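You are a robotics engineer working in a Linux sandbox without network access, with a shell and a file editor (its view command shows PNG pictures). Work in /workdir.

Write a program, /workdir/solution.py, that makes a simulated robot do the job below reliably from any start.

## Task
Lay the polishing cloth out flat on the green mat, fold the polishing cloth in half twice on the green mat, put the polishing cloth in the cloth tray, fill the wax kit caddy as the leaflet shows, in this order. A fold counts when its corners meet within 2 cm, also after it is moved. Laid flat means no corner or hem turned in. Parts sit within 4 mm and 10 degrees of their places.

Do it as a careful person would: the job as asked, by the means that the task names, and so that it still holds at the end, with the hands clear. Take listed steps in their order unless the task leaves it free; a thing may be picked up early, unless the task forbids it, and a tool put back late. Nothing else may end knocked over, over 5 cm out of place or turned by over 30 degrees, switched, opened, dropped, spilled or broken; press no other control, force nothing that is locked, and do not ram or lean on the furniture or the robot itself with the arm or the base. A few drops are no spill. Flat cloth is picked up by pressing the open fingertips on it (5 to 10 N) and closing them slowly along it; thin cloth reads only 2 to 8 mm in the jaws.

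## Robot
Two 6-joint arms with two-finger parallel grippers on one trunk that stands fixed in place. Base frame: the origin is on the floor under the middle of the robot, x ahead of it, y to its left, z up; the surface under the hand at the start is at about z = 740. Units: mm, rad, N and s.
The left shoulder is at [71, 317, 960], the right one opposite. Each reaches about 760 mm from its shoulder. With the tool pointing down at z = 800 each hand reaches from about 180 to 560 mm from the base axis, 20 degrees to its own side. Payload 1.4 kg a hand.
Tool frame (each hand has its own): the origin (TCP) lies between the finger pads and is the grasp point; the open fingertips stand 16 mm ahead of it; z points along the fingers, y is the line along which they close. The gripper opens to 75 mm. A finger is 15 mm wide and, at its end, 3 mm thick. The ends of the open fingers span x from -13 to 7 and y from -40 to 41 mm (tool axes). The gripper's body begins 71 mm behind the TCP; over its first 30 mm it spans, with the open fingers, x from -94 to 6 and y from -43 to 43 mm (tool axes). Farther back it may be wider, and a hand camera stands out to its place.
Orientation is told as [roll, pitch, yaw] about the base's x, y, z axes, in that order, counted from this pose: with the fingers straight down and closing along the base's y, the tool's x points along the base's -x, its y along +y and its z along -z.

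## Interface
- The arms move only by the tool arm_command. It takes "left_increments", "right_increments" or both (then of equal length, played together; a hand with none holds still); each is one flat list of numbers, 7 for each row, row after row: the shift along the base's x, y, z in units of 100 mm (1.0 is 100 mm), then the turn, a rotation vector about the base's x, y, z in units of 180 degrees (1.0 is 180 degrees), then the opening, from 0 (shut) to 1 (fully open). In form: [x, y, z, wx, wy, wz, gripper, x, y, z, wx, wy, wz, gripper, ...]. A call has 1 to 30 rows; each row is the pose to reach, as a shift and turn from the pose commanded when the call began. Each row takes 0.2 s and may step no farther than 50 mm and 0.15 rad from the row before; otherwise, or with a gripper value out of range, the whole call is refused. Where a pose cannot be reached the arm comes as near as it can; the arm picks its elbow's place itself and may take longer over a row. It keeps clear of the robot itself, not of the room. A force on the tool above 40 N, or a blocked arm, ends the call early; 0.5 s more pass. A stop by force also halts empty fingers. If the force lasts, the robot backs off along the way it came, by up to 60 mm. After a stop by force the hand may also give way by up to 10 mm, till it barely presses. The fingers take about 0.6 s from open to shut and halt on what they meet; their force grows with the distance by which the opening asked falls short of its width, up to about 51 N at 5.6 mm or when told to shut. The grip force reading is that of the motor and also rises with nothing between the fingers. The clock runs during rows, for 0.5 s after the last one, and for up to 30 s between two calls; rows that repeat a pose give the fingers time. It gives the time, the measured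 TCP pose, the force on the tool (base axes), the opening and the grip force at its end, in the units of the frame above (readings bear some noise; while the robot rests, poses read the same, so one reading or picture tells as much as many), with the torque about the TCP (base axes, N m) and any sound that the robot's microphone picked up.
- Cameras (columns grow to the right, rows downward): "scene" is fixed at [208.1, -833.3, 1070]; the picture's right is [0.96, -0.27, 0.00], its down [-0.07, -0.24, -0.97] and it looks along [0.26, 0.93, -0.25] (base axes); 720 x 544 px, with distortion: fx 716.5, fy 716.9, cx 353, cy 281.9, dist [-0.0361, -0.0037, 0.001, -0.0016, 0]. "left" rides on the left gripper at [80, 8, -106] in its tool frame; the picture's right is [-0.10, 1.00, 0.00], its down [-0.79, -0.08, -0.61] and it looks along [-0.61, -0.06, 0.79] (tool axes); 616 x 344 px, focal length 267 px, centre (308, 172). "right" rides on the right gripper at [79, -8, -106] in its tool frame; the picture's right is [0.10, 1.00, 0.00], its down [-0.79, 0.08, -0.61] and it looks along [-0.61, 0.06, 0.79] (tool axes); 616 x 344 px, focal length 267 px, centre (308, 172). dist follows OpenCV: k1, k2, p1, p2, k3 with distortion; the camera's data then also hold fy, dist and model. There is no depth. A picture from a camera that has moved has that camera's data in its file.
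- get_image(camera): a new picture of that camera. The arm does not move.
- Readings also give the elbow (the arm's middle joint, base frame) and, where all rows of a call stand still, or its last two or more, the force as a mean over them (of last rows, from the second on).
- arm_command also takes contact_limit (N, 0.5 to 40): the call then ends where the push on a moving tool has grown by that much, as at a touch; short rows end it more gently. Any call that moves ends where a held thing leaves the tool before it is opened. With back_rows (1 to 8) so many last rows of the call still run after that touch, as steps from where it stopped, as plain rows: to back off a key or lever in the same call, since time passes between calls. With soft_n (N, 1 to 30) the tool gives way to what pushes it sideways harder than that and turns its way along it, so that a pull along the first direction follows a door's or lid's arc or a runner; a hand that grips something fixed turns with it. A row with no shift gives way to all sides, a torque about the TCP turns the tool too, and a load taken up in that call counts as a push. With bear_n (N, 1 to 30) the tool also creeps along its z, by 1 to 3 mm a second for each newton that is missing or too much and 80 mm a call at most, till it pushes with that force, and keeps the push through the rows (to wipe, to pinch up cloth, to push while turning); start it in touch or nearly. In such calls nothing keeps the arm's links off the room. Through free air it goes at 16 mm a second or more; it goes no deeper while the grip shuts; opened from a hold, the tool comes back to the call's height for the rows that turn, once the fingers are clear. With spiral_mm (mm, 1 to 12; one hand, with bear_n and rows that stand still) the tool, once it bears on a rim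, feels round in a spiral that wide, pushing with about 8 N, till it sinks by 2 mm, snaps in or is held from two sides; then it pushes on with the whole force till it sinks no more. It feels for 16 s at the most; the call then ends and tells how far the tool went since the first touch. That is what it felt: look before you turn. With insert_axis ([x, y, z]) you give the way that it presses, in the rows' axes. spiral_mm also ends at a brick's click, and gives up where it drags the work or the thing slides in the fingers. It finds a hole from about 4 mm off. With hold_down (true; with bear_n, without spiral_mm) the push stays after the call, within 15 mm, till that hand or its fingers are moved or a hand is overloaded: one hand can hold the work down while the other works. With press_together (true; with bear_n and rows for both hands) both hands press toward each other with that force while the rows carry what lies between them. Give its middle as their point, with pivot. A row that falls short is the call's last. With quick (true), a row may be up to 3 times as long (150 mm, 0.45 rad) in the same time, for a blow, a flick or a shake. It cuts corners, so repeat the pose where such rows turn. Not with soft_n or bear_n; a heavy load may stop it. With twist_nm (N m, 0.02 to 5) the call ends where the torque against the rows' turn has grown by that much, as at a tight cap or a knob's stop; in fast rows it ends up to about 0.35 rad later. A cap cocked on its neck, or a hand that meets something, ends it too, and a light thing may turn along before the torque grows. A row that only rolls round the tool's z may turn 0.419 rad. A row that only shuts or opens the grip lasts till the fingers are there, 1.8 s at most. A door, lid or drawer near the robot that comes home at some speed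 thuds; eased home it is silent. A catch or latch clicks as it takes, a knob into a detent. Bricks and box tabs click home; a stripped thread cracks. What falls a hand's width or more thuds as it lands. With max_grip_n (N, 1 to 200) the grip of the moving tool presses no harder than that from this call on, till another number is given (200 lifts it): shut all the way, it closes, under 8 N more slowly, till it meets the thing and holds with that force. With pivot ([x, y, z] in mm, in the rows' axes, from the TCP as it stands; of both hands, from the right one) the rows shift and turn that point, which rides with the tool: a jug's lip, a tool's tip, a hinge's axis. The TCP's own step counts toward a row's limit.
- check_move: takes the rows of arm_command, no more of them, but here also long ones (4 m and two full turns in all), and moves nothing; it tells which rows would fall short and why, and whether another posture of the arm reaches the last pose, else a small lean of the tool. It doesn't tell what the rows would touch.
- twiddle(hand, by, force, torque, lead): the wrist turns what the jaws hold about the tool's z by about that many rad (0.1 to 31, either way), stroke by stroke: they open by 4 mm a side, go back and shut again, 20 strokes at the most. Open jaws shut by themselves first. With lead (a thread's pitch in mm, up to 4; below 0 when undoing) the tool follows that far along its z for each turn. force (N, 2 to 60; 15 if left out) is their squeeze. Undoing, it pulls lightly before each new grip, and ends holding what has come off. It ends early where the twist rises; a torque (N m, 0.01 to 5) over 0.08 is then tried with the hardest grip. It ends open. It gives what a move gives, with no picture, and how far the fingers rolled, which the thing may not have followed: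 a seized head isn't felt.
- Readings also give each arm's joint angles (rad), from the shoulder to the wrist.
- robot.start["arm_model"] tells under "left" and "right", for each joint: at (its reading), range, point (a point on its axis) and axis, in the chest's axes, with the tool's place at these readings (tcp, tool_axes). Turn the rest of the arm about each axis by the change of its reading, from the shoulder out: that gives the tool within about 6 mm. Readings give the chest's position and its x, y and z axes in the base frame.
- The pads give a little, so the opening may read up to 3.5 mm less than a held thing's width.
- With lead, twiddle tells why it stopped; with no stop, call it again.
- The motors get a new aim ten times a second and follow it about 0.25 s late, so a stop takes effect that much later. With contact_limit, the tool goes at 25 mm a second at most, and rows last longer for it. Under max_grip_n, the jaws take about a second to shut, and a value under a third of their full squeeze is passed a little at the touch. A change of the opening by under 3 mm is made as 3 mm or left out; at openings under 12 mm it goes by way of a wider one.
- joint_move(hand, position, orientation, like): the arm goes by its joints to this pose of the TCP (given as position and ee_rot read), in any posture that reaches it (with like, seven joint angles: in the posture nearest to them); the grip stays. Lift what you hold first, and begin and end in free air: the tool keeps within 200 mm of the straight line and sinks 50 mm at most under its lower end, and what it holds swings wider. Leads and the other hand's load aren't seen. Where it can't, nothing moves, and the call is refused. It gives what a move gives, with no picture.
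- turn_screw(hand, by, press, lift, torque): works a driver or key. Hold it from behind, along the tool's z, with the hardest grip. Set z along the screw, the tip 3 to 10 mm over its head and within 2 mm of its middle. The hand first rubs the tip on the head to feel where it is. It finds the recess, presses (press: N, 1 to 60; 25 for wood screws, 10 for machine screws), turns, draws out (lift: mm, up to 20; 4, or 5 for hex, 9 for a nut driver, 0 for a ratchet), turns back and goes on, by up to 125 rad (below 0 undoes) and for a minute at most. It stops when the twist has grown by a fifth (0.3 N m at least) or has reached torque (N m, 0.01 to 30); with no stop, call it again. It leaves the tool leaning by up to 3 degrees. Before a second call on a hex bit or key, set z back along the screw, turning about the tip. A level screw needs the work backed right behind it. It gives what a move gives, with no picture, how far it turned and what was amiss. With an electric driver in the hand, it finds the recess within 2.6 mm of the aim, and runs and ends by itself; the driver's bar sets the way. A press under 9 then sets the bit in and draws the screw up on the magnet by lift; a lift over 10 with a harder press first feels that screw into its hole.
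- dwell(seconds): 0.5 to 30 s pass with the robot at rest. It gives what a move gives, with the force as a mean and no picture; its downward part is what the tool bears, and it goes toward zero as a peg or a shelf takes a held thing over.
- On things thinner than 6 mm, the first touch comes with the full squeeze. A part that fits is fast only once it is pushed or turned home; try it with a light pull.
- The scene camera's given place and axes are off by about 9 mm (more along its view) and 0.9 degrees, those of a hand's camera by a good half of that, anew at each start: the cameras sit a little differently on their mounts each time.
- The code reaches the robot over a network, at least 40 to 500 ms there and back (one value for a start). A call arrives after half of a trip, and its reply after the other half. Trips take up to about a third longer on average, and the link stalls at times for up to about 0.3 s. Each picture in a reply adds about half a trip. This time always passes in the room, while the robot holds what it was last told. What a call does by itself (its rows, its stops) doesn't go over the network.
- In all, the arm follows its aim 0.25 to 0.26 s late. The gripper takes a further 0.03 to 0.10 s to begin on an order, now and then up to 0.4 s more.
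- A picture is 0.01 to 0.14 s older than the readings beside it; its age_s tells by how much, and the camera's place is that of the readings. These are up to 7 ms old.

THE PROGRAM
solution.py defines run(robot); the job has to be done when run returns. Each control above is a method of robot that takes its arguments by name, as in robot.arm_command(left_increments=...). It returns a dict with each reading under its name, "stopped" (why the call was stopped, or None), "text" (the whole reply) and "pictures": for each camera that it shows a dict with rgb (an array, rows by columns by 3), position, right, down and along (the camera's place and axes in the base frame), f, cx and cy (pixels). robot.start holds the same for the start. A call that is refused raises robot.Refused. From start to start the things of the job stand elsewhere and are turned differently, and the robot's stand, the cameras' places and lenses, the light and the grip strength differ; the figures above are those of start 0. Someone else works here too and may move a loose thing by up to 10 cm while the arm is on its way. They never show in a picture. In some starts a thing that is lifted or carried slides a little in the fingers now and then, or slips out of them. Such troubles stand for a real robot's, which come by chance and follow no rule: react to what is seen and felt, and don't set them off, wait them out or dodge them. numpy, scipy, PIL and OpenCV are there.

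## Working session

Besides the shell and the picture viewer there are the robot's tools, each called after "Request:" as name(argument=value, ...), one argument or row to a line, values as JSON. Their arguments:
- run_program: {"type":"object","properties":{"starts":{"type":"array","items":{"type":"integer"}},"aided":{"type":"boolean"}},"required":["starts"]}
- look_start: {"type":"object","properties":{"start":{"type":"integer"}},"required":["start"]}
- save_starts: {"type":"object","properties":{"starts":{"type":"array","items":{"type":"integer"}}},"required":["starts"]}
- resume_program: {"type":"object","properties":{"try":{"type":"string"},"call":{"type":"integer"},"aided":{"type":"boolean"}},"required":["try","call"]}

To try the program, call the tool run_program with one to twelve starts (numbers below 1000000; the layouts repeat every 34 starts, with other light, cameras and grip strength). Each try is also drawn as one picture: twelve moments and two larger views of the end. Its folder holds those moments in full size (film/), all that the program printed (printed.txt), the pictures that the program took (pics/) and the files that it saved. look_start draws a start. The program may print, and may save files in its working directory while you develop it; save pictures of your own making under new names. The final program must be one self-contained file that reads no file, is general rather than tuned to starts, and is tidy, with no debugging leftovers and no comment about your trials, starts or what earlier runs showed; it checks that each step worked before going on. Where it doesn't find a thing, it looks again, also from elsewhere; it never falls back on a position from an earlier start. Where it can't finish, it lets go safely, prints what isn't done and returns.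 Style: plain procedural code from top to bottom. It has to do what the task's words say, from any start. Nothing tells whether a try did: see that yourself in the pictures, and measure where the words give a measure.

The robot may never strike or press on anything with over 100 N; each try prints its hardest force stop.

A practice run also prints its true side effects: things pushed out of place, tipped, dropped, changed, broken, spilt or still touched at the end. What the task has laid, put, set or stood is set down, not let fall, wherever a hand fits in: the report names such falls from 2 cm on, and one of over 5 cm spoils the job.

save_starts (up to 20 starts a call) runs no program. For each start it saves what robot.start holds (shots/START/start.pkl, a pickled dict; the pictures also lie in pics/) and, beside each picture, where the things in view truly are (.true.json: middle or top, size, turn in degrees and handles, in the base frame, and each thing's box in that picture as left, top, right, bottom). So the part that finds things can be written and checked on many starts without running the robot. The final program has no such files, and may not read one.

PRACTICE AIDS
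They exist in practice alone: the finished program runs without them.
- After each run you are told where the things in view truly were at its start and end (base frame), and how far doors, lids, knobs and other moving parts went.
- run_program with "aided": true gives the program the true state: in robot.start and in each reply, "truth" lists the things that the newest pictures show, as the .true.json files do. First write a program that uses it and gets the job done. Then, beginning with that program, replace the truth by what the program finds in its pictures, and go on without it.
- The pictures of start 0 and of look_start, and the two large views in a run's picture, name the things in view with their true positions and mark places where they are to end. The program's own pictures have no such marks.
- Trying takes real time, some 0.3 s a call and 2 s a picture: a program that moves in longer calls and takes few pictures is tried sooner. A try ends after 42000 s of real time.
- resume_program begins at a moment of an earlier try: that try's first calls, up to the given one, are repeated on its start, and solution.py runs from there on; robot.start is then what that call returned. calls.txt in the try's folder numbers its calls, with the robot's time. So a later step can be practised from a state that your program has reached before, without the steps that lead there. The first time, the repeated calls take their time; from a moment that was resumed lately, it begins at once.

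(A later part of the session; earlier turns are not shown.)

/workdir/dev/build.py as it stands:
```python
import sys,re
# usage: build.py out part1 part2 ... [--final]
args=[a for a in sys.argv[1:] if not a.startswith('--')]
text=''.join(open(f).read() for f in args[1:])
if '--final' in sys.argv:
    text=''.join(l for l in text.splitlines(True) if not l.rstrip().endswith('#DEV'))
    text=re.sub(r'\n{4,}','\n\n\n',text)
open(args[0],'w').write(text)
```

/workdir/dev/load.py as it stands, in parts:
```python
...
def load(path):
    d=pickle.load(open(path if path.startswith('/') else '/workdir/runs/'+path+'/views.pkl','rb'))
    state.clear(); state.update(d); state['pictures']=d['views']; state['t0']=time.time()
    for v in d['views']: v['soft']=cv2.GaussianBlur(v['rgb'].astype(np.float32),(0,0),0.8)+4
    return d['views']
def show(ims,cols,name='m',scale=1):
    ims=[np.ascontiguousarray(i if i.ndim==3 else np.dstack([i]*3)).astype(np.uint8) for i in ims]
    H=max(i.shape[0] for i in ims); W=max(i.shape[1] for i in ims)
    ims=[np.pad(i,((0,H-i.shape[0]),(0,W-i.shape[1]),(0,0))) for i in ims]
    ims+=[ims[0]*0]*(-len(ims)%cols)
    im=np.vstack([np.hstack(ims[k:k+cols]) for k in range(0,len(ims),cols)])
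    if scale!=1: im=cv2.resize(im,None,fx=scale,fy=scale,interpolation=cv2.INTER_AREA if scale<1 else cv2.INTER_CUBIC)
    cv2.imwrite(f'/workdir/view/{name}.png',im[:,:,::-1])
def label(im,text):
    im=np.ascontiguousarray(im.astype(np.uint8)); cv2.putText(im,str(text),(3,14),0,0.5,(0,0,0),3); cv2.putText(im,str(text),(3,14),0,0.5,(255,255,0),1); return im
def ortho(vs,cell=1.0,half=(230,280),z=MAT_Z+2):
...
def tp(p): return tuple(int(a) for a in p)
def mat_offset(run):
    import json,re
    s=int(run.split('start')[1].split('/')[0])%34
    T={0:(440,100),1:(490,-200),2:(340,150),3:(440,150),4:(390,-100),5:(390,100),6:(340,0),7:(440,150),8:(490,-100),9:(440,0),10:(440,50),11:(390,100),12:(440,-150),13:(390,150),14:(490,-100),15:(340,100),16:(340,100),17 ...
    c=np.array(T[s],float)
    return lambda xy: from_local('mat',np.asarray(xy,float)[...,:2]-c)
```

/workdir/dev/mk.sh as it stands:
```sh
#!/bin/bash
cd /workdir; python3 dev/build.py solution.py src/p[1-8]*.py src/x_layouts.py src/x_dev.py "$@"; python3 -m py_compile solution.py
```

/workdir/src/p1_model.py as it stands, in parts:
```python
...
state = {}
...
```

Request:
resume_program(
  try="009_start3",
  call=191,
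  aided=true,
)

```text
start 3: the program ran to its end; ended at 488 s after 67 calls; force stops 0; side effects: none; picture: runs/010_start3/film.png
truly, at the start (base frame, mm): polishing cloth middle [461.0, 136.0, 765.0], its own corners [[501.0, 185.0, 744.0], [548.0, 113.0, 752.0], [355.0, 112.0, 744.0], [479.0, 203.0, 761.0]], 25% lying open; green mat top [440.0, 150.0, 743.0], turned -90.0 degrees; tray top [440.0, -205.0, 744.0], turned -90.0 degrees; wax kit caddy middle [543.0, 599.0, 755.0], turned 85.0 degrees; polish bottle middle [718.0, 475.0, 797.0], turned -14.0 degrees; glass rinse bottle middle [418.0, 590.0, 795.0], turned -120.0 degrees; tire gel bottle middle [524.0, 403.0, 790.0], turned 97.0 degrees; detailing brush middle [611.0, 412.0, 806.0], turned -85.0 degrees; car wax tin middle [282.0, 429.0, 763.0], turned -79.0 degrees; buffing pad middle [313.0, 587.0, 767.0], turned 23.0 degrees; waxing pad middle [310.0, 513.0, 767.0], turned -75.0 degrees; cloth tray middle [440.0, -205.0, 754.0], turned -90.0 degrees
truly, at the end (base frame, mm): polishing cloth middle [408.0, 148.0, 753.0], its own corners [[323.0, 209.0, 748.0], [381.0, 250.0, 751.0], [365.0, 237.0, 745.0], [343.0, 212.0, 746.0]], 28% lying open; green mat top [440.0, 150.0, 743.0], turned -90.0 degrees; tray top [440.0, -205.0, 744.0], turned -90.0 degrees; wax kit caddy middle [543.0, 599.0, 755.0], turned 85.0 degrees; polish bottle middle [718.0, 475.0, 797.0], turned -14.0 degrees; glass rinse bottle middle [418.0, 590.0, 795.0], turned -120.0 degrees; tire gel bottle middle [524.0, 403.0, 790.0], turned 97.0 degrees; detailing brush middle [611.0, 412.0, 806.0], turned -85.0 degrees; car wax tin middle [282.0, 429.0, 763.0], turned -79.0 degrees;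 buffing pad middle [313.0, 587.0, 767.0], turned 23.0 degrees; waxing pad middle [310.0, 513.0, 767.0], turned -75.0 degrees; cloth tray middle [440.0, -205.0, 754.0], turned -90.0 degrees; drying block middle [611.0, 412.0, 755.0], turned -85.0 degrees
files: #!/bin/bash

clock 1798607964.2395396
```

Request:
run_program(
  starts=[0,1,2,4,9,10,13,14,22,24,27,29],
  aided=true,
)

```text
start 0: the program ran to its end; ended at 82 s after 55 calls; force stops 0; side effects: none; picture: runs/011_start0/film.png
truly, at the start (base frame, mm): polishing cloth middle [389.0, 99.0, 767.0], its own corners [[392.0, 162.0, 744.0], [471.0, 117.0, 750.0], [313.0, 26.0, 744.0], [366.0, 171.0, 752.0]], 24% lying open; green mat top [440.0, 100.0, 743.0], turned -90.0 degrees; tray top [440.0, -255.0, 744.0], turned -90.0 degrees; wax kit caddy middle [607.0, 544.0, 755.0], turned 47.0 degrees; polish bottle middle [419.0, 408.0, 797.0], turned 140.0 degrees; glass rinse bottle middle [284.0, 472.0, 795.0], turned 106.0 degrees; tire gel bottle middle [330.0, 388.0, 790.0], turned 35.0 degrees; detailing brush middle [695.0, 348.0, 806.0], turned -95.0 degrees; car wax tin middle [353.0, 685.0, 763.0], turned -129.0 degrees; buffing pad middle [408.0, 509.0, 767.0], turned -121.0 degrees; waxing pad middle [514.0, 367.0, 767.0], turned -111.0 degrees; cloth tray middle [440.0, -255.0, 754.0], turned -90.0 degrees
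truly, at the end (base frame, mm): polishing cloth middle [389.0, 99.0, 767.0], its own corners [[392.0, 162.0, 744.0], [471.0, 117.0, 750.0], [313.0, 26.0, 744.0], [366.0, 171.0, 752.0]], 24% lying open; green mat top [440.0, 100.0, 743.0], turned -90.0 degrees; tray top [440.0, -255.0, 744.0], turned -90.0 degrees; wax kit caddy middle [607.0, 544.0, 755.0], turned 47.0 degrees; polish bottle middle [419.0, 408.0, 797.0], turned 140.0 degrees; glass rinse bottle middle [284.0, 472.0, 795.0], turned 106.0 degrees; tire gel bottle middle [330.0, 388.0, 790.0], turned 35.0 degrees; detailing brush middle [695.0, 348.0, 806.0], turned -95.0 degrees; car wax tin middle [353.0, 685.0, 763.0], turned -129.0 degrees; buffing pad middle [408.0, 509.0, 767.0], turned -121.0 degrees; waxing pad middle [514.0, 367.0, 767.0], turned -111.0 degrees; cloth tray middle [440.0, -255.0, 754.0], turned -90.0 degrees
files: #!/bin/bash

clock 1798608794.7246962

start 1: the program ran to its end; ended at 88 s after 54 calls; force stops 0; side effects: none; picture: runs/011_start1/film.png
truly, at the start (base frame, mm): polishing cloth middle [450.0, -166.0, 762.0], its own corners [[504.0, -107.0, 744.0], [541.0, -196.0, 750.0], [363.0, -160.0, 744.0], [467.0, -101.0, 745.0]], 25% lying open; green mat top [490.0, -200.0, 743.0], turned -90.0 degrees; tray top [490.0, -555.0, 744.0], turned -90.0 degrees; wax kit caddy middle [592.0, 177.0, 755.0], turned -96.0 degrees; polish bottle middle [457.0, 300.0, 797.0], turned -69.0 degrees; glass rinse bottle middle [369.0, 351.0, 795.0], turned 49.0 degrees; tire gel bottle middle [722.0, 157.0, 790.0], turned -87.0 degrees; detailing brush middle [722.0, 75.0, 806.0], turned -99.0 degrees; car wax tin middle [411.0, 77.0, 763.0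], turned -35.0 degrees; buffing pad middle [435.0, 218.0, 767.0], turned 82.0 degrees; waxing pad middle [362.0, 187.0, 767.0], turned -89.0 degrees; cloth tray middle [490.0, -555.0, 754.0], turned -90.0 degrees
truly, at the end (base frame, mm): polishing cloth middle [450.0, -166.0, 762.0], its own corners [[504.0, -107.0, 744.0], [541.0, -196.0, 750.0], [363.0, -160.0, 744.0], [467.0, -101.0, 745.0]], 25% lying open; green mat top [490.0, -200.0, 743.0], turned -90.0 degrees; tray top [490.0, -555.0, 744.0], turned -90.0 degrees; wax kit caddy middle [592.0, 177.0, 755.0], turned -96.0 degrees; polish bottle middle [457.0, 300.0, 797.0], turned -69.0 degrees; glass rinse bottle middle [369.0, 351.0, 795.0], turned 49.0 degrees; tire gel bottle middle [722.0, 157.0, 790.0], turned -87.0 degrees; detailing brush middle [722.0, 75.0, 806.0], turned -99.0 degrees; car wax tin middle [411.0, 77.0, 763.0], turned -35.0 degrees; buffing pad middle [435.0, 218.0, 767.0], turned 82.0 degrees; waxing pad middle [362.0, 187.0, 767.0], turned -89.0 degrees; cloth tray middle [490.0, -555.0, 754.0], turned -90.0 degrees
files: #!/bin/bash

clock 1798608794.1955183

start 2: the program ran to its end; ended at 76 s after 55 calls; force stops 0; side effects: none; picture: runs/011_start2/film.png
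truly, at the start (base frame, mm): polishing cloth middle [360.0, 182.0, 764.0], its own corners [[393.0, 230.0, 744.0], [458.0, 163.0, 760.0], [283.0, 141.0, 744.0], [343.0, 256.0, 744.0]], 27% lying open; green mat top [340.0, 150.0, 743.0], turned -90.0 degrees; tray top [340.0, -205.0, 744.0], turned -90.0 degrees; wax kit caddy middle [515.0, 562.0, 755.0], turned -155.0 degrees; polish bottle middle [380.0, 406.0, 797.0], turned 110.0 degrees; glass rinse bottle middle [315.0, 476.0, 795.0], turned -69.0 degrees; tire gel bottle middle [331.0, 599.0, 790.0], turned -42.0 degrees; detailing brush middle [576.0, 393.0, 806.0], turned -101.0 degrees; car wax tin middle [240.0, 410.0, 763.0], turned -86.0 degrees; buffing pad middle [251.0, 607.0, 767.0], turned 155.0 degrees; waxing pad middle [205.0, 516.0, 767.0], turned -77.0 degrees; cloth tray middle [340.0, -205.0, 754.0], turned -90.0 degrees; leaflet middle [665.0, 89.0, 873.0], turned -93.0 degrees
truly, at the end (base frame, mm): polishing cloth middle [360.0, 182.0, 764.0], its own corners [[393.0, 230.0, 744.0], [458.0, 163.0, 760.0], [283.0, 141.0, 744.0], [343.0, 256.0, 744.0]], 27% lying open; green mat top [340.0, 150.0, 743.0], turned -90.0 degrees; tray top [340.0, -205.0, 744.0], turned -90.0 degrees; wax kit caddy middle [515.0, 562.0, 755.0], turned -155.0 degrees; polish bottle middle [380.0, 406.0, 797.0], turned 110.0 degrees; glass rinse bottle middle [315.0, 476.0, 795.0], turned -69.0 degrees; tire gel bottle middle [331.0, 599.0, 790.0], turned -42.0 degrees; detailing brush middle [576.0, 393.0, 806.0], turned -101.0 degrees; car wax tin middle [240.0, 410.0, 763.0], turned -86.0 degrees; buffing pad middle [251.0, 607.0, 767.0], turned 155.0 degrees; waxing pad middle [205.0, 516.0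, 767.0], turned -77.0 degrees; cloth tray middle [340.0, -205.0, 754.0], turned -90.0 degrees
files: #!/bin/bash

clock 1798608837.33005

start 4: the program ran to its end; ended at 89 s after 55 calls; force stops 0; side effects: none; picture: runs/011_start4/film.png
truly, at the start (base frame, mm): polishing cloth middle [337.0, -153.0, 762.0], its own corners [[360.0, -83.0, 744.0], [425.0, -150.0, 751.0], [248.0, -175.0, 744.0], [312.0, -76.0, 744.0]], 24% lying open; green mat top [390.0, -100.0, 743.0], turned -90.0 degrees; tray top [390.0, -455.0, 744.0], turned -90.0 degrees; wax kit caddy middle [534.0, 318.0, 755.0], turned 103.0 degrees; polish bottle middle [380.0, 207.0, 797.0], turned 167.0 degrees; glass rinse bottle middle [318.0, 456.0, 795.0], turned 12.0 degrees; tire gel bottle middle [479.0, 145.0, 790.0], turned 3.0 degrees; detailing brush middle [617.0, 118.0, 806.0], turned -89.0 degrees; car wax tin middle [289.0, 181.0, 763.0], turned -95.0 degrees; buffing pad middle [256.0, 255.0, 767.0], turned 77.0 degrees; waxing pad middle [261.0, 346.0, 767.0], turned -127.0 degrees; drying block middle [617.0, 118.0, 755.0], turned -89.0 degrees; cloth tray middle [390.0, -455.0, 754.0], turned -90.0 degrees
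truly, at the end (base frame, mm): polishing cloth middle [337.0, -153.0, 762.0], its own corners [[360.0, -83.0, 744.0], [425.0, -150.0, 751.0], [248.0, -175.0, 744.0], [312.0, -76.0, 744.0]], 24% lying open; green mat top [390.0, -100.0, 743.0], turned -90.0 degrees; tray top [390.0, -455.0, 744.0], turned -90.0 degrees; wax kit caddy middle [534.0, 318.0, 755.0], turned 103.0 degrees; polish bottle middle [380.0, 207.0, 797.0], turned 167.0 degrees; glass rinse bottle middle [318.0, 456.0, 795.0], turned 12.0 degrees; tire gel bottle middle [479.0, 145.0, 790.0], turned 3.0 degrees; detailing brush middle [617.0, 118.0, 806.0], turned -89.0 degrees; car wax tin middle [289.0, 181.0, 763.0], turned -95.0 degrees; buffing pad middle [256.0, 255.0, 767.0], turned 77.0 degrees; waxing pad middle [261.0, 346.0, 767.0], turned -127.0 degrees; cloth tray middle [390.0, -455.0, 754.0], turned -90.0 degrees
files: #!/bin/bash

clock 1798608834.8477805

start 9: the program ran to its end; ended at 86 s after 55 calls; force stops 0; side effects: none; picture: runs/011_start9/film.png
truly, at the start (base frame, mm): polishing cloth middle [438.0, 32.0, 762.0], its own corners [[487.0, 84.0, 744.0], [531.0, 5.0, 750.0], [352.0, 22.0, 744.0], [467.0, 112.0, 745.0]], 28% lying open; green mat top [440.0, 0.0, 743.0], turned -90.0 degrees; tray top [440.0, -355.0, 744.0], turned -90.0 degrees; wax kit caddy middle [600.0, 385.0, 755.0], turned 9.0 degrees; polish bottle middle [639.0, 75.0, 797.0], turned -17.0 degrees; glass rinse bottle middle [409.0, 434.0, 795.0], turned -153.0 degrees; tire gel bottle middle [395.0, 374.0, 790.0], turned -83.0 degrees; detailing brush middle [589.0, 256.0, 806.0], turned -91.0 degrees; car wax tin middle [407.0, 282.0, 763.0], turned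 -174.0 degrees; buffing pad middle [359.0, 531.0, 767.0], turned -110.0 degrees; waxing pad middle [321.0, 321.0, 767.0], turned 113.0 degrees; drying block middle [589.0, 256.0, 755.0], turned -91.0 degrees; cloth tray middle [440.0, -355.0, 754.0], turned -90.0 degrees
truly, at the end (base frame, mm): polishing cloth middle [438.0, 32.0, 762.0], its own corners [[487.0, 84.0, 744.0], [531.0, 5.0, 750.0], [352.0, 22.0, 744.0], [467.0, 112.0, 745.0]], 28% lying open; tray top [440.0, -355.0, 744.0], turned -90.0 degrees; wax kit caddy middle [600.0, 385.0, 755.0], turned 9.0 degrees; polish bottle middle [639.0, 75.0, 797.0], turned -17.0 degrees; glass rinse bottle middle [409.0, 434.0, 795.0], turned -153.0 degrees; tire gel bottle middle [395.0, 374.0, 790.0], turned -83.0 degrees; detailing brush middle [589.0, 256.0, 806.0], turned -91.0 degrees; car wax tin middle [407.0, 282.0, 763.0], turned -174.0 degrees; buffing pad middle [359.0, 531.0, 767.0], turned -110.0 degrees; waxing pad middle [321.0, 321.0, 767.0], turned 113.0 degrees; cloth tray middle [440.0, -355.0, 754.0], turned -90.0 degrees
files: #!/bin/bash

clock 1798608795.4852922

start 10: the program ran to its end; ended at 94 s after 55 calls; force stops 0; side effects: none; picture: runs/011_start10/film.png
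truly, at the start (base frame, mm): polishing cloth middle [424.0, 66.0, 761.0], its own corners [[438.0, 130.0, 744.0], [518.0, 84.0, 748.0], [351.0, 14.0, 744.0], [393.0, 153.0, 744.0]], 28% lying open; tray top [440.0, -305.0, 744.0], turned -90.0 degrees; wax kit caddy middle [633.0, 466.0, 755.0], turned -18.0 degrees; polish bottle middle [436.0, 462.0, 797.0], turned 162.0 degrees; glass rinse bottle middle [303.0, 419.0, 795.0], turned -113.0 degrees; tire gel bottle middle [434.0, 331.0, 790.0], turned -18.0 degrees; detailing brush middle [603.0, 314.0, 806.0], turned -85.0 degrees; car wax tin middle [279.0, 341.0, 763.0], turned -95.0 degrees; buffing pad middle [344.0, 617.0, 767.0], turned -103.0 degrees; waxing pad middle [333.0, 511.0, 767.0], turned -42.0 degrees; cloth tray middle [440.0, -305.0, 754.0], turned -90.0 degrees; drying block middle [603.0, 314.0, 755.0], turned -85.0 degrees
truly, at the end (base frame, mm): polishing cloth middle [424.0, 66.0, 761.0], its own corners [[438.0, 130.0, 744.0], [518.0, 84.0, 748.0], [351.0, 14.0, 744.0], [393.0, 153.0, 744.0]], 28% lying open; tray top [440.0, -305.0, 744.0], turned -90.0 degrees; wax kit caddy middle [633.0, 466.0, 755.0], turned -18.0 degrees; polish bottle middle [436.0, 462.0, 797.0], turned 162.0 degrees; glass rinse bottle middle [303.0, 419.0, 795.0], turned -113.0 degrees; tire gel bottle middle [434.0, 331.0, 790.0], turned -18.0 degrees; detailing brush middle [603.0, 314.0, 806.0], turned -85.0 degrees; car wax tin middle [279.0, 341.0, 763.0], turned -95.0 degrees; buffing pad middle [344.0, 617.0, 767.0], turned -103.0 degrees; waxing pad middle [333.0, 511.0, 767.0], turned -42.0 degrees; cloth tray middle [440.0, -305.0, 754.0], turned -90.0 degrees
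files: #!/bin/bash

clock 1798608837.4429276

start 13: the program ran to its end; ended at 81 s after 55 calls; force stops 0; side effects: none; picture: runs/011_start13/film.png
truly, at the start (base frame, mm): polishing cloth middle [341.0, 65.0, 763.0], its own corners [[359.0, 125.0, 744.0], [430.0, 78.0, 750.0], [276.0, 23.0, 744.0], [317.0, 143.0, 744.0]], 26% lying open; green mat top [390.0, 150.0, 743.0], turned -90.0 degrees; tray top [390.0, -205.0, 744.0], turned -90.0 degrees; wax kit caddy middle [519.0, 603.0, 755.0], turned 67.0 degrees; polish bottle middle [352.0, 419.0, 797.0], turned -61.0 degrees; glass rinse bottle middle [362.0, 596.0, 795.0], turned -157.0 degrees; tire gel bottle middle [325.0, 708.0, 790.0], turned -68.0 degrees; detailing brush middle [671.0, 353.0, 806.0], turned -101.0 degrees; car wax tin middle [242.0, 445.0, 763.0], turned 123.0 degrees; buffing pad middle [257.0, 635.0, 767.0], turned -132.0 degrees; waxing pad middle [423.0, 413.0, 767.0], turned -173.0 degrees; cloth tray middle [390.0, -205.0, 754.0], turned -90.0 degrees
truly, at the end (base frame, mm): polishing cloth middle [341.0, 65.0, 763.0], its own corners [[359.0, 125.0, 744.0], [430.0, 78.0, 750.0], [276.0, 23.0, 744.0], [317.0, 143.0, 744.0]], 26% lying open; green mat top [390.0, 150.0, 743.0], turned -90.0 degrees; tray top [390.0, -205.0, 744.0], turned -90.0 degrees; wax kit caddy middle [519.0, 603.0, 755.0], turned 67.0 degrees; polish bottle middle [352.0, 419.0, 797.0], turned -61.0 degrees; glass rinse bottle middle [362.0, 596.0, 795.0], turned -157.0 degrees; tire gel bottle middle [325.0, 708.0, 790.0], turned -68.0 degrees; detailing brush middle [671.0, 353.0, 806.0], turned -101.0 degrees; car wax tin middle [242.0, 445.0, 763.0],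 turned 123.0 degrees; buffing pad middle [257.0, 635.0, 767.0], turned -132.0 degrees; waxing pad middle [423.0, 413.0, 767.0], turned -173.0 degrees; cloth tray middle [390.0, -205.0, 754.0], turned -90.0 degrees
files: #!/bin/bash

clock 1798608794.1679018

start 14: the program ran to its end; ended at 106 s after 57 calls; force stops 0; side effects: none; picture: runs/011_start14/film.png
truly, at the start (base frame, mm): polishing cloth middle [472.0, -82.0, 760.0], its own corners [[508.0, -20.0, 744.0], [577.0, -89.0, 755.0], [368.0, -129.0, 744.0], [440.0, -1.0, 744.0]], 27% lying open; green mat top [490.0, -100.0, 743.0], turned -90.0 degrees; tray top [490.0, -455.0, 744.0], turned -90.0 degrees; wax kit caddy middle [585.0, 318.0, 755.0], turned -170.0 degrees; polish bottle middle [450.0, 162.0, 797.0], turned 171.0 degrees; glass rinse bottle middle [400.0, 289.0, 795.0], turned 95.0 degrees; tire gel bottle middle [515.0, 483.0, 790.0], turned -141.0 degrees; detailing brush middle [722.0, 134.0, 806.0], turned -81.0 degrees; car wax tin middle [355.0, 222.0, 763.0], turned -86.0 degrees; buffing pad middle [322.0, 316.0, 767.0], turned 13.0 degrees; waxing pad middle [520.0, 165.0, 767.0], turned -172.0 degrees; cloth tray middle [490.0, -455.0, 754.0], turned -90.0 degrees
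truly, at the end (base frame, mm): polishing cloth middle [472.0, -82.0, 760.0], its own corners [[508.0, -20.0, 744.0], [577.0, -89.0, 755.0], [368.0, -129.0, 744.0], [440.0, -1.0, 744.0]], 27% lying open; green mat top [490.0, -100.0, 743.0], turned -90.0 degrees; tray top [490.0, -455.0, 744.0], turned -90.0 degrees; wax kit caddy middle [585.0, 318.0, 755.0], turned -170.0 degrees; polish bottle middle [450.0, 162.0, 797.0], turned 171.0 degrees; tire gel bottle middle [515.0, 483.0, 790.0], turned -141.0 degrees; detailing brush middle [722.0, 134.0, 806.0], turned -81.0 degrees; waxing pad middle [520.0, 165.0, 767.0], turned -172.0 degrees; cloth tray middle [490.0, -455.0, 754.0], turned -90.0 degrees
files: #!/bin/bash

clock 1798608840.2155788

start 22: the program ran to its end; ended at 88 s after 59 calls; force stops 0; side effects: none; picture: runs/011_start22/film.png
truly, at the start (base frame, mm): polishing cloth middle [421.0, 269.0, 761.0], its own corners [[453.0, 328.0, 744.0], [526.0, 259.0, 755.0], [322.0, 226.0, 744.0], [386.0, 346.0, 744.0]], 25% lying open; green mat top [440.0, 250.0, 743.0], turned -90.0 degrees; tray top [440.0, -105.0, 744.0], turned -90.0 degrees; wax kit caddy middle [523.0, 600.0, 755.0], turned -84.0 degrees; polish bottle middle [328.0, 576.0, 797.0], turned 75.0 degrees; glass rinse bottle middle [366.0, 686.0, 795.0], turned -177.0 degrees; tire gel bottle middle [395.0, 537.0, 790.0], turned 39.0 degrees; detailing brush middle [674.0, 400.0, 806.0], turned -107.0 degrees; car wax tin middle [450.0, 796.0, 763.0], turned -177.0 degrees; buffing pad middle [294.0, 656.0, 767.0], turned -65.0 degrees; waxing pad middle [328.0, 779.0, 767.0], turned 32.0 degrees; cloth tray middle [440.0, -105.0, 754.0], turned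 -90.0 degrees
truly, at the end (base frame, mm): polishing cloth middle [421.0, 269.0, 761.0], its own corners [[453.0, 328.0, 744.0], [526.0, 259.0, 755.0], [322.0, 226.0, 744.0], [386.0, 346.0, 744.0]], 25% lying open; green mat top [440.0, 250.0, 743.0], turned -90.0 degrees; tray top [440.0, -105.0, 744.0], turned -90.0 degrees; wax kit caddy middle [523.0, 600.0, 755.0], turned -84.0 degrees; polish bottle middle [328.0, 576.0, 797.0], turned 75.0 degrees; glass rinse bottle middle [366.0, 686.0, 795.0], turned -177.0 degrees; tire gel bottle middle [395.0, 537.0, 790.0], turned 39.0 degrees; detailing brush middle [674.0, 400.0, 806.0], turned -107.0 degrees; car wax tin middle [450.0, 796.0, 763.0], turned -177.0 degrees; buffing pad middle [294.0, 656.0, 767.0], turned -65.0 degrees; waxing pad middle [328.0, 779.0, 767.0], turned 32.0 degrees; cloth tray middle [440.0, -105.0, 754.0], turned -90.0 degrees
files: #!/bin/bash

clock 1798608795.2609148

start 24: the program ran to its end; ended at 87 s after 55 calls; force stops 0; side effects: none; picture: runs/011_start24/film.png
truly, at the start (base frame, mm): polishing cloth middle [398.0, 207.0, 765.0], its own corners [[412.0, 264.0, 744.0], [483.0, 217.0, 752.0], [310.0, 145.0, 746.0], [369.0, 283.0, 744.0]], 25% lying open; tray top [440.0, -205.0, 744.0], turned -90.0 degrees; wax kit caddy middle [540.0, 629.0, 755.0], turned -91.0 degrees; polish bottle middle [476.0, 398.0, 797.0], turned 46.0 degrees; glass rinse bottle middle [420.0, 697.0, 795.0], turned -171.0 degrees; tire gel bottle middle [375.0, 626.0, 790.0], turned 21.0 degrees; detailing brush middle [654.0, 460.0, 806.0], turned -72.0 degrees; car wax tin middle [355.0, 394.0, 763.0], turned 99.0 degrees; buffing pad middle [304.0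, 626.0, 767.0], turned 85.0 degrees; waxing pad middle [349.0, 484.0, 767.0], turned -146.0 degrees; cloth tray middle [440.0, -205.0, 754.0], turned -90.0 degrees
truly, at the end (base frame, mm): polishing cloth middle [398.0, 207.0, 765.0], its own corners [[412.0, 264.0, 744.0], [483.0, 217.0, 752.0], [310.0, 145.0, 746.0], [369.0, 283.0, 744.0]], 25% lying open; green mat top [440.0, 150.0, 743.0], turned -90.0 degrees; tray top [440.0, -205.0, 744.0], turned -90.0 degrees; wax kit caddy middle [540.0, 629.0, 755.0], turned -91.0 degrees; polish bottle middle [476.0, 398.0, 797.0], turned 46.0 degrees; glass rinse bottle middle [420.0, 697.0, 795.0], turned -171.0 degrees; tire gel bottle middle [375.0, 626.0, 790.0], turned 21.0 degrees; detailing brush middle [654.0, 460.0, 806.0], turned -72.0 degrees; car wax tin middle [355.0, 394.0, 763.0], turned 99.0 degrees; buffing pad middle [304.0, 626.0, 767.0], turned 85.0 degrees; waxing pad middle [349.0, 484.0, 767.0], turned -146.0 degrees; cloth tray middle [440.0, -205.0, 754.0], turned -90.0 degrees
files: #!/bin/bash

clock 1798608838.982397

start 27: the program ran to its end; ended at 97 s after 57 calls; force stops 0; side effects: none; picture: runs/011_start27/film.png
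truly, at the start (base frame, mm): polishing cloth middle [460.0, 42.0, 763.0], its own corners [[501.0, 97.0, 744.0], [550.0, 19.0, 753.0], [366.0, 30.0, 744.0], [478.0, 117.0, 744.0]], 25% lying open; green mat top [490.0, 0.0, 743.0], turned -90.0 degrees; tray top [490.0, -355.0, 744.0], turned -90.0 degrees; wax kit caddy middle [665.0, 468.0, 755.0], turned -125.0 degrees; polish bottle middle [344.0, 302.0, 797.0], turned -160.0 degrees; glass rinse bottle middle [428.0, 270.0, 795.0], turned 48.0 degrees; tire gel bottle middle [618.0, 254.0, 790.0], turned 109.0 degrees; detailing brush middle [754.0, 264.0, 806.0], turned -83.0 degrees; car wax tin middle [506.0, 277.0, 763.0], turned 74.0 degrees; buffing pad middle [373.0, 409.0, 767.0], turned 80.0 degrees; waxing pad middle [411.0, 548.0, 767.0], turned 7.0 degrees
truly, at the end (base frame, mm): polishing cloth middle [460.0, 42.0, 763.0], its own corners [[501.0, 97.0, 744.0], [550.0, 19.0, 753.0], [366.0, 30.0, 744.0], [478.0, 117.0, 744.0]], 25% lying open; tray top [490.0, -355.0, 744.0], turned -90.0 degrees; wax kit caddy middle [665.0, 468.0, 755.0], turned -125.0 degrees; polish bottle middle [344.0, 302.0, 797.0], turned -160.0 degrees; glass rinse bottle middle [428.0, 270.0, 795.0], turned 48.0 degrees; tire gel bottle middle [618.0, 254.0, 790.0], turned 109.0 degrees; detailing brush middle [754.0, 264.0, 806.0], turned -83.0 degrees; car wax tin middle [506.0, 277.0, 763.0], turned 74.0 degrees; buffing pad middle [373.0, 409.0, 767.0], turned 80.0 degrees; waxing pad middle [411.0, 548.0, 767.0], turned 7.0 degrees; cloth tray middle [490.0, -355.0, 754.0], turned -90.0 degrees
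files: #!/bin/bash

clock 1798608794.1908224

start 29: the program ran to its end; ended at 83 s after 55 calls; force stops 0; side effects: none; picture: runs/011_start29/film.png
truly, at the start (base frame, mm): polishing cloth middle [460.0, -52.0, 764.0], its own corners [[498.0, 6.0, 744.0], [552.0, -74.0, 750.0], [367.0, -65.0, 744.0], [481.0, 21.0, 744.0]], 27% lying open; green mat top [490.0, -100.0, 743.0], turned -90.0 degrees; tray top [490.0, -455.0, 744.0], turned -90.0 degrees; wax kit caddy middle [646.0, 349.0, 755.0], turned 66.0 degrees; polish bottle middle [439.0, 196.0, 797.0], turned 44.0 degrees; glass rinse bottle middle [480.0, 382.0, 795.0], turned -78.0 degrees; tire gel bottle middle [587.0, 149.0, 790.0], turned -45.0 degrees; detailing brush middle [719.0, 105.0, 806.0], turned -82.0 degrees; car wax tin middle [362.0, 192.0, 763.0], turned -95.0 degrees; buffing pad middle [382.0, 375.0, 767.0], turned -82.0 degrees; waxing pad middle [347.0, 298.0, 767.0], turned -36.0 degrees; cloth tray middle [490.0, -455.0, 754.0], turned -90.0 degrees
truly, at the end (base frame, mm): polishing cloth middle [460.0, -52.0, 764.0], its own corners [[498.0, 6.0, 744.0], [552.0, -74.0, 750.0], [367.0, -65.0, 744.0], [481.0, 21.0, 744.0]], 27% lying open; green mat top [490.0, -100.0, 743.0], turned -90.0 degrees; tray top [490.0, -455.0, 744.0], turned -90.0 degrees; wax kit caddy middle [646.0, 349.0, 755.0], turned 66.0 degrees; polish bottle middle [439.0, 196.0, 797.0], turned 44.0 degrees; glass rinse bottle middle [480.0, 382.0, 795.0], turned -78.0 degrees; tire gel bottle middle [587.0, 149.0, 790.0], turned -45.0 degrees; detailing brush middle [719.0, 105.0, 806.0], turned -82.0 degrees; car wax tin middle [362.0, 192.0, 763.0], turned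 -95.0 degrees; buffing pad middle [382.0, 375.0, 767.0], turned -82.0 degrees; waxing pad middle [347.0, 298.0, 767.0], turned -36.0 degrees; cloth tray middle [490.0, -455.0, 754.0], turned -90.0 degrees
files: #!/bin/bash

clock 1798608838.7687583
```

```bash
cd /workdir; ls -d runs/01*
```

```text
runs/010_start3
runs/011_start0
runs/011_start1
runs/011_start10
runs/011_start13
runs/011_start14
runs/011_start2
runs/011_start22
runs/011_start24
runs/011_start27
runs/011_start29
runs/011_start4
runs/011_start9
```

```bash
cd /workdir; cut -c1-230 runs/010_start3/log.txt | grep -v "picture\|mat points"
```

```text
 371.4     3 resume left [-0.1 -1.3 -0.  -1.   0.3 -0.6]
 371.4     3 resume right [ 0.  -0.5  1.4  0.5  0.7  0. ]
 374.2    10   left 7 rows to [ 382.3   74.9 1040.2] off [-1.3  2.  -5. ] F [3.2, -3.4, 2.9] w 75.0  
 379.0    23   left 15 rows to [371.4 179.7 966.6] off [-0.4 -1.8 -0.5] F [-2.7, 0.1, -0.6] w 75.0  
 381.8    29   left 6 rows to [394.4 179.6 981.5] off [-1.2  0.2 -5.8] F [5.8, -1.6, 1.1] w 75.0  
 381.8    33 TRUTH survey [[148, 183, 1], [140, -165, 18], [-144, -174, 1], [-137, 164, 1]] open 0.99 top 18.0 sides [349. 285. 338. 286.] diag [461. 430.]
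 381.8    33 ACT fold
 387.5    46   left 13 rows to [291.1 313.9 812. ] off [-1.5 -1.1 -3.7] F [4.8, 0.0, -0.9] w 53.0  
 392.3    56   right 19 rows to [286.4 -18.2 812. ] off [-1.1 -4.3  5.3] F [0.8, 0.1, 0.4] w 53.3  
 393.8    61   left 3 rows to [291.1 313.9 772. ] off [-1.8  2.1 -3.2] F [1.3, -0.5, 2.3] w 53.0  
 393.8    61   right 3 rows to [286.4 -18.2 772. ] off [-1.3 -4.7  5.3] F [0.2, 0.7, 1.7] w 53.3  
 394.9    65   settle [array([-3.8,  0. , -2.9]), array([-1.2, -5. ,  1.4])]
 396.5    74   left 3 rows to [291.1 313.9 751. ] off [ 0.8  2.  10.9] F [-3.4, 2.0, 23.9] w 53.0  
 396.5    74   right 3 rows to [286.4 -18.2 751. ] off [ 0.3 -3.6 11.1] F [-1.4, -2.3, 7.4] w 53.3  
 401.1   114   left 12 rows to [317.6 313.6 752. ] off [-4.6  1.1  9.9] F [-6.7, 2.1, 16.8] w 2.2  
 401.1   114   right 12 rows to [312.9 -18.5 752. ] off [-6.9 -4.5 10. ] F [-4.2, -2.8, 3.2] w 2.8  
 403.9   146   left 3 rows to [317.6 313.6 787. ] off [-0.9 -0.  -2.1] F [0.2, 1.2, -3.9] w 2.2  
 403.9   146   right 3 rows to [312.9 -18.5 787. ] off [-2.3 -2.8  1.4] F [0.7, 2.6, -2.6] w 2.8  
 403.9   156 PINCHED [2.2, 2.8] [(1, 53, 1), (1, 53, 0)]
 409.2   191   left 14 rows to [ 272.5  296.8 1049. ] off [-0.9 -0.1 -2.7] F [0.4, -0.8, -3.1] w 2.2  
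 409.2   191   right 14 rows to [ 266.3  -13.5 1049. ] off [ 0.5 -5.   3.2] F [0.8, -0.7, -3.2] w 2.8  
 413.4   225   left 15 rows to [482.4 293.3 864. ] off [-0.4  2.  -0.4] F [-7.9, -1.1, -1.1] w 2.2  
 413.4   225   right 15 rows to [476.2 -17.  864. ] off [-0.9 -6.5  4.3] F [-10.8, -6.9, -1.6] w 2.8  
 413.4   235 SPOTTED [[-136.0, 165.0], [-137.0, -175.0]] [[-154.0, 170.0], [-137.0, -169.0]]
 413.4   242 TRUTH apex [[-151, 171, 3], [-134, -172, 1], [46, -175, 103], [56, 139, 114]] open 0.69 top 131.0 sides [343. 207. 314. 237.] diag [411. 382.]
 418.7   267   left 10 rows to [315.  303.1 771. ] off [-0.3 -0.4 -2.4] F [1.2, -0.6, 2.3] w 2.2  
 418.7   267   right 10 rows to [324.5  -7.2 770.9] off [-2.5 -8.4 -2.9] F [3.0, 2.7, -0.7] w 2.8  
 418.7   272 TRUTH held [[-151, 171, 4], [-134, -172, 1], [-97, -165, 7], [-114, 143, 18]] open 0.5 top 35.0 sides [343.  38. 309.  48.] diag [340. 316.]
 422.2   294   left 3 rows to [300.9 303.3 774. ] off [-0.3  0.1 -3.2] F [3.3, 0.3, -1.8] w 35.6  
 422.2   294   right 3 rows to [310.4  -7.2 773.8] off [-0.6 -6.   0.6] F [3.0, 4.0, -2.2] w 36.3  
 425.2   317   left 4 rows to [300.9 303.3 851. ] off [-1.4 -0.4 -3. ] F [0.0, 0.2, -2.9] w 35.6  
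 425.2   317   right 4 rows to [310.4  -7.2 850.9] off [ 0.6 -6.2  0.6] F [-0.4, -2.6, -2.3] w 36.3  
 430.1   329   right 19 rows to [ 217.6 -454.8 1054.4] off [-0.3 -4.   3.2] F [3.8, -1.5, 2.6] w 36.3  
 432.9   337   left 7 rows to [ 382.7  146.6 1050.1] off [-0.   0.2 -1.6] F [1.6, 0.5, -0.4] w 74.7  
 436.6   349   left 10 rows to [360.3 162.7 961.7] off [ 0.1  1.  -0.9] F [-5.8, 1.8, -1.6] w 74.7  
 441.6   363   left 16 rows to [ 404.5   49.2 1030.3] off [-0.5  1.  -5.1] F [-1.7, 1.1, -3.3] w 74.7  
 441.6   370 TRUTH survey [[-151, 171, 3], [-139, -171, 1], [-118, -159, 7], [-133, 145, 3]] open 0.5 top 33.0 sides [342.  25. 304.  32.] diag [332. 316.]
 441.6   370 ACT fold2
 447.4   383   left 16 rows to [352.2 304.1 812. ] off [-3.  -1.7 -4.6] F [0.5, 0.8, -0.3] w 52.7  
 449.0   390   left 3 rows to [352.2 304.1 772. ] off [-0.4 -1.  -1.4] F [2.0, -1.1, 1.6] w 52.7  
 450.5   405   left 3 rows to [352.2 304.1 751. ] off [-0.7 -1.  10.8] F [-5.1, 0.0, 12.7] w 52.7  
 454.5   462   left 12 rows to [351.9 277.6 752. ] off [-2.1 14.1 11.3] F [0.0, 4.6, 12.2] w 3.7  
 456.7   499   left 3 rows to [351.9 277.6 787. ] off [-1.6  2.1 -3.9] F [0.5, 0.7, -2.8] w 3.7  
 456.7   504 PINCHED [3.7] [(1, 53, 0)]
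 461.8   564   left 17 rows to [ 351.8  267.2 1109. ] off [ 0.1 -1.5 -3. ] F [-3.2, 0.6, -5.3] w 3.7  
 466.6   615   left 18 rows to [348.9  12.3 889. ] off [-0.1  0.5 -1.4] F [-4.4, 4.8, 0.0] w 3.7  
 466.6   620 SPOTTED [[2.0, 98.0], [-152.0, 98.0]] [[54.0, 98.0], [-152.0, 98.0]]
 466.6   627 TRUTH apex [[-126, -122, 82], [-58, 97, 17], [-70, 84, 17], [-108, -106, 124]] open 0.32 top 147.0 sides [238.  18. 221.  48.] diag [223. 235.]
 471.3   656   left 12 rows to [376.9 196.6 779. ] off [ 0.2 -0.5 -0.9] F [2.2, -1.1, 2.4] w 3.7  
 471.3   661 TRUTH held [[-116, 58, 5], [-58, 100, 9], [-75, 87, 2], [-94, 62, 10]] open 0.27 top 37.0 sides [72. 23. 32. 23.] diag [50. 52.]
 474.2   686   left 3 rows to [376.9 210.6 782. ] off [-4.3  0.5 -6.5] F [2.7, -1.9, -2.8] w 36.0  
 476.5   702   left 4 rows to [376.9 210.6 859. ] off [-2.1  1.4 -5.5] F [0.0, -0.7, -1.4] w 36.0  
 479.2   708   left 7 rows to [ 388.3  139.1 1006.1] off [-0.2  1.  -3. ] F [-5.9, 0.9, -3.7] w 75.0  
 483.2   717   left 12 rows to [376.8 180.8 968.2] off [0.2 0.8 0.8] F [-1.3, 1.0, -1.5] w 75.0  
 486.7   726   left 9 rows to [313.2 116.8 953.3] off [-1.4  0.  -5. ] F [5.2, -2.3, 0.6] w 75.0  
 486.7   731 TRUTH survey [[-117, 59, 5], [-59, 100, 8], [-75, 87, 2], [-97, 62, 3]] open 0.28 top 32.0 sides [71. 21. 33. 20.] diag [51. 54.]
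```

View /workdir/runs/010_start3/film.png

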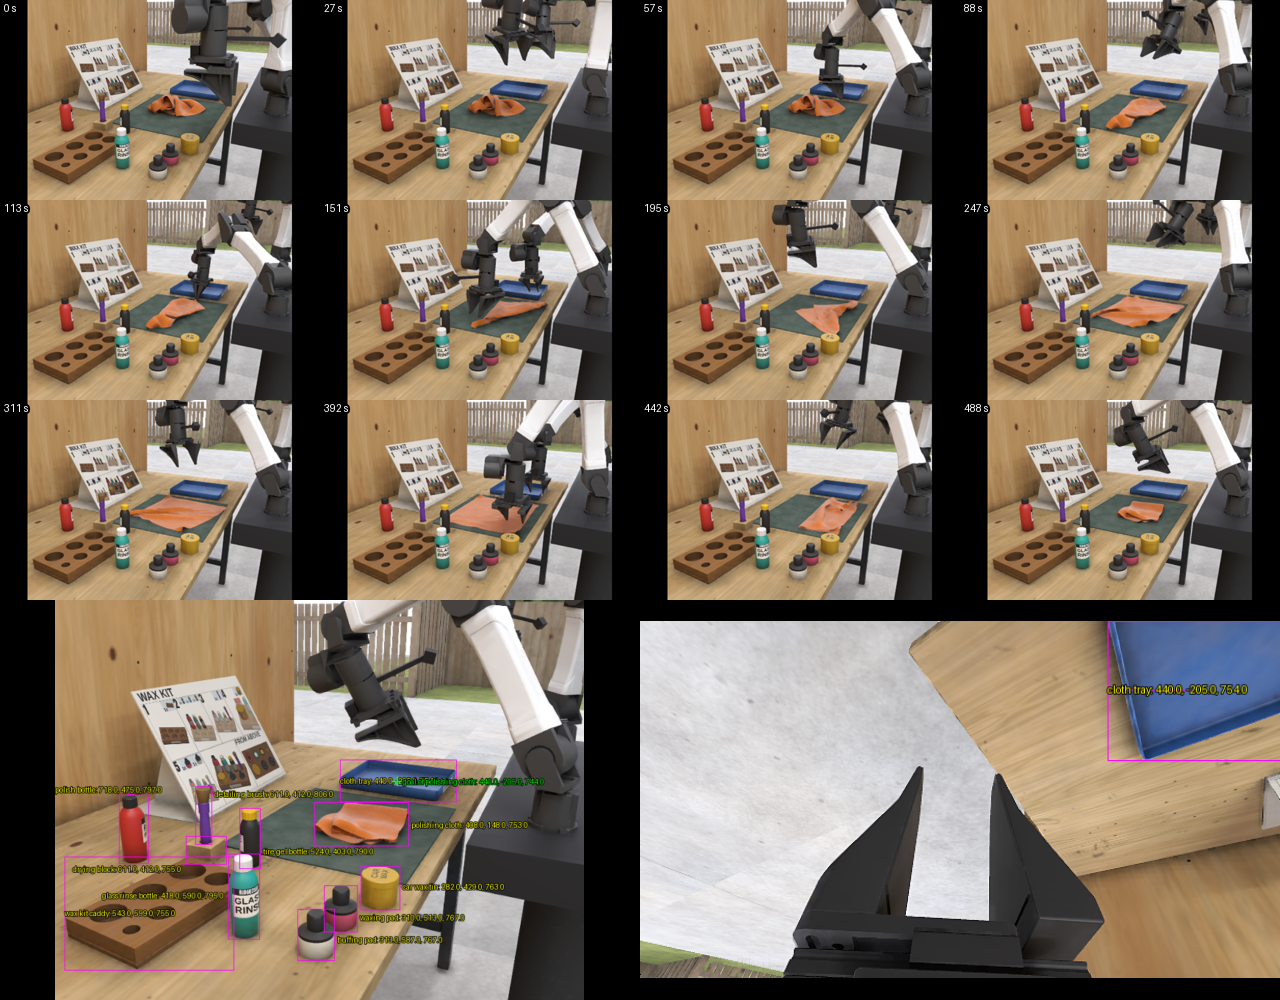

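```bash
cd /workdir/dev; cat v4.py; cat > v8.py <<'E'
# python3 v8.py RUN_start : rectified surveys (view/m.png) and tagged hand pictures (view/m2.png)
from load import *
run=sys.argv[1]; V=load(run); off=mat_offset(run)
ims=[]
for nums in state['surveys']:
    im,pix=ortho([V[n-1] for n in nums],float(sys.argv[2]) if len(sys.argv)>2 else 1.0,(200,230))
    t=[t for n,tag,t in state['truths'] if n==nums[-1]]
    if t:
        for k,c in enumerate(t[0]['own_corners']): cv2.circle(im,tp(pix(off(c))),3,[(255,0,0),(0,255,0),(0,0,255),(255,255,0)][k],-1)
    ims.append(label(im,nums))
show(ims,3)
tags=sys.argv[3].split(',') if len(sys.argv)>3 else None
show([label(v['rgb'].copy(),'%d %s %s'%(v['number'],v['hand'],v['tag'])) for v in V if 'tag' in v and (tags is None or v['tag'] in tags)],4,'m2',0.65)
E
python3 v8.py 010_start3
```

```text
from load import *
run=sys.argv[1]; starts=sys.argv[2].split(','); cell=float(sys.argv[3]) if len(sys.argv)>3 else 2.2
ims=[]; n=max(len(pickle.load(open(f'/workdir/runs/{run}_start{s}/views.pkl','rb'))['surveys']) for s in starts)
lo,hi=(int(sys.argv[4]),int(sys.argv[5])) if len(sys.argv)>5 else (0,n)
for s in starts:
    p=f'{run}_start{s}'; V=load(p); conv=mat_offset(p)
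    row=[]
    for k,nums in list(enumerate(state['surveys']))[lo:hi]:
        vs=[V[i-1] for i in nums]; im,pix=ortho(vs,cell,(200,250))
        o=cloth_outline(vs)
        if o is not None:
            for t in tips_of(o): cv2.line(im,tp(pix(t['xy'])),tp(pix(t['xy']+12*t['out'])),(255,255,255),1)
        for n_,tag,t in state.get('truths',[]):
            if n_==nums[-1]:
                for j,c in enumerate(conv(t['own_corners'])): cv2.circle(im,tp(pix(c)),3,[(255,0,255),(0,255,255),(255,255,255),(0,0,255)][j],-1)
        row.append(label(im,f'{s}.{k}'))
    ims+=row+[im*0]*(hi-lo-len(row))
show(ims,hi-lo)
```

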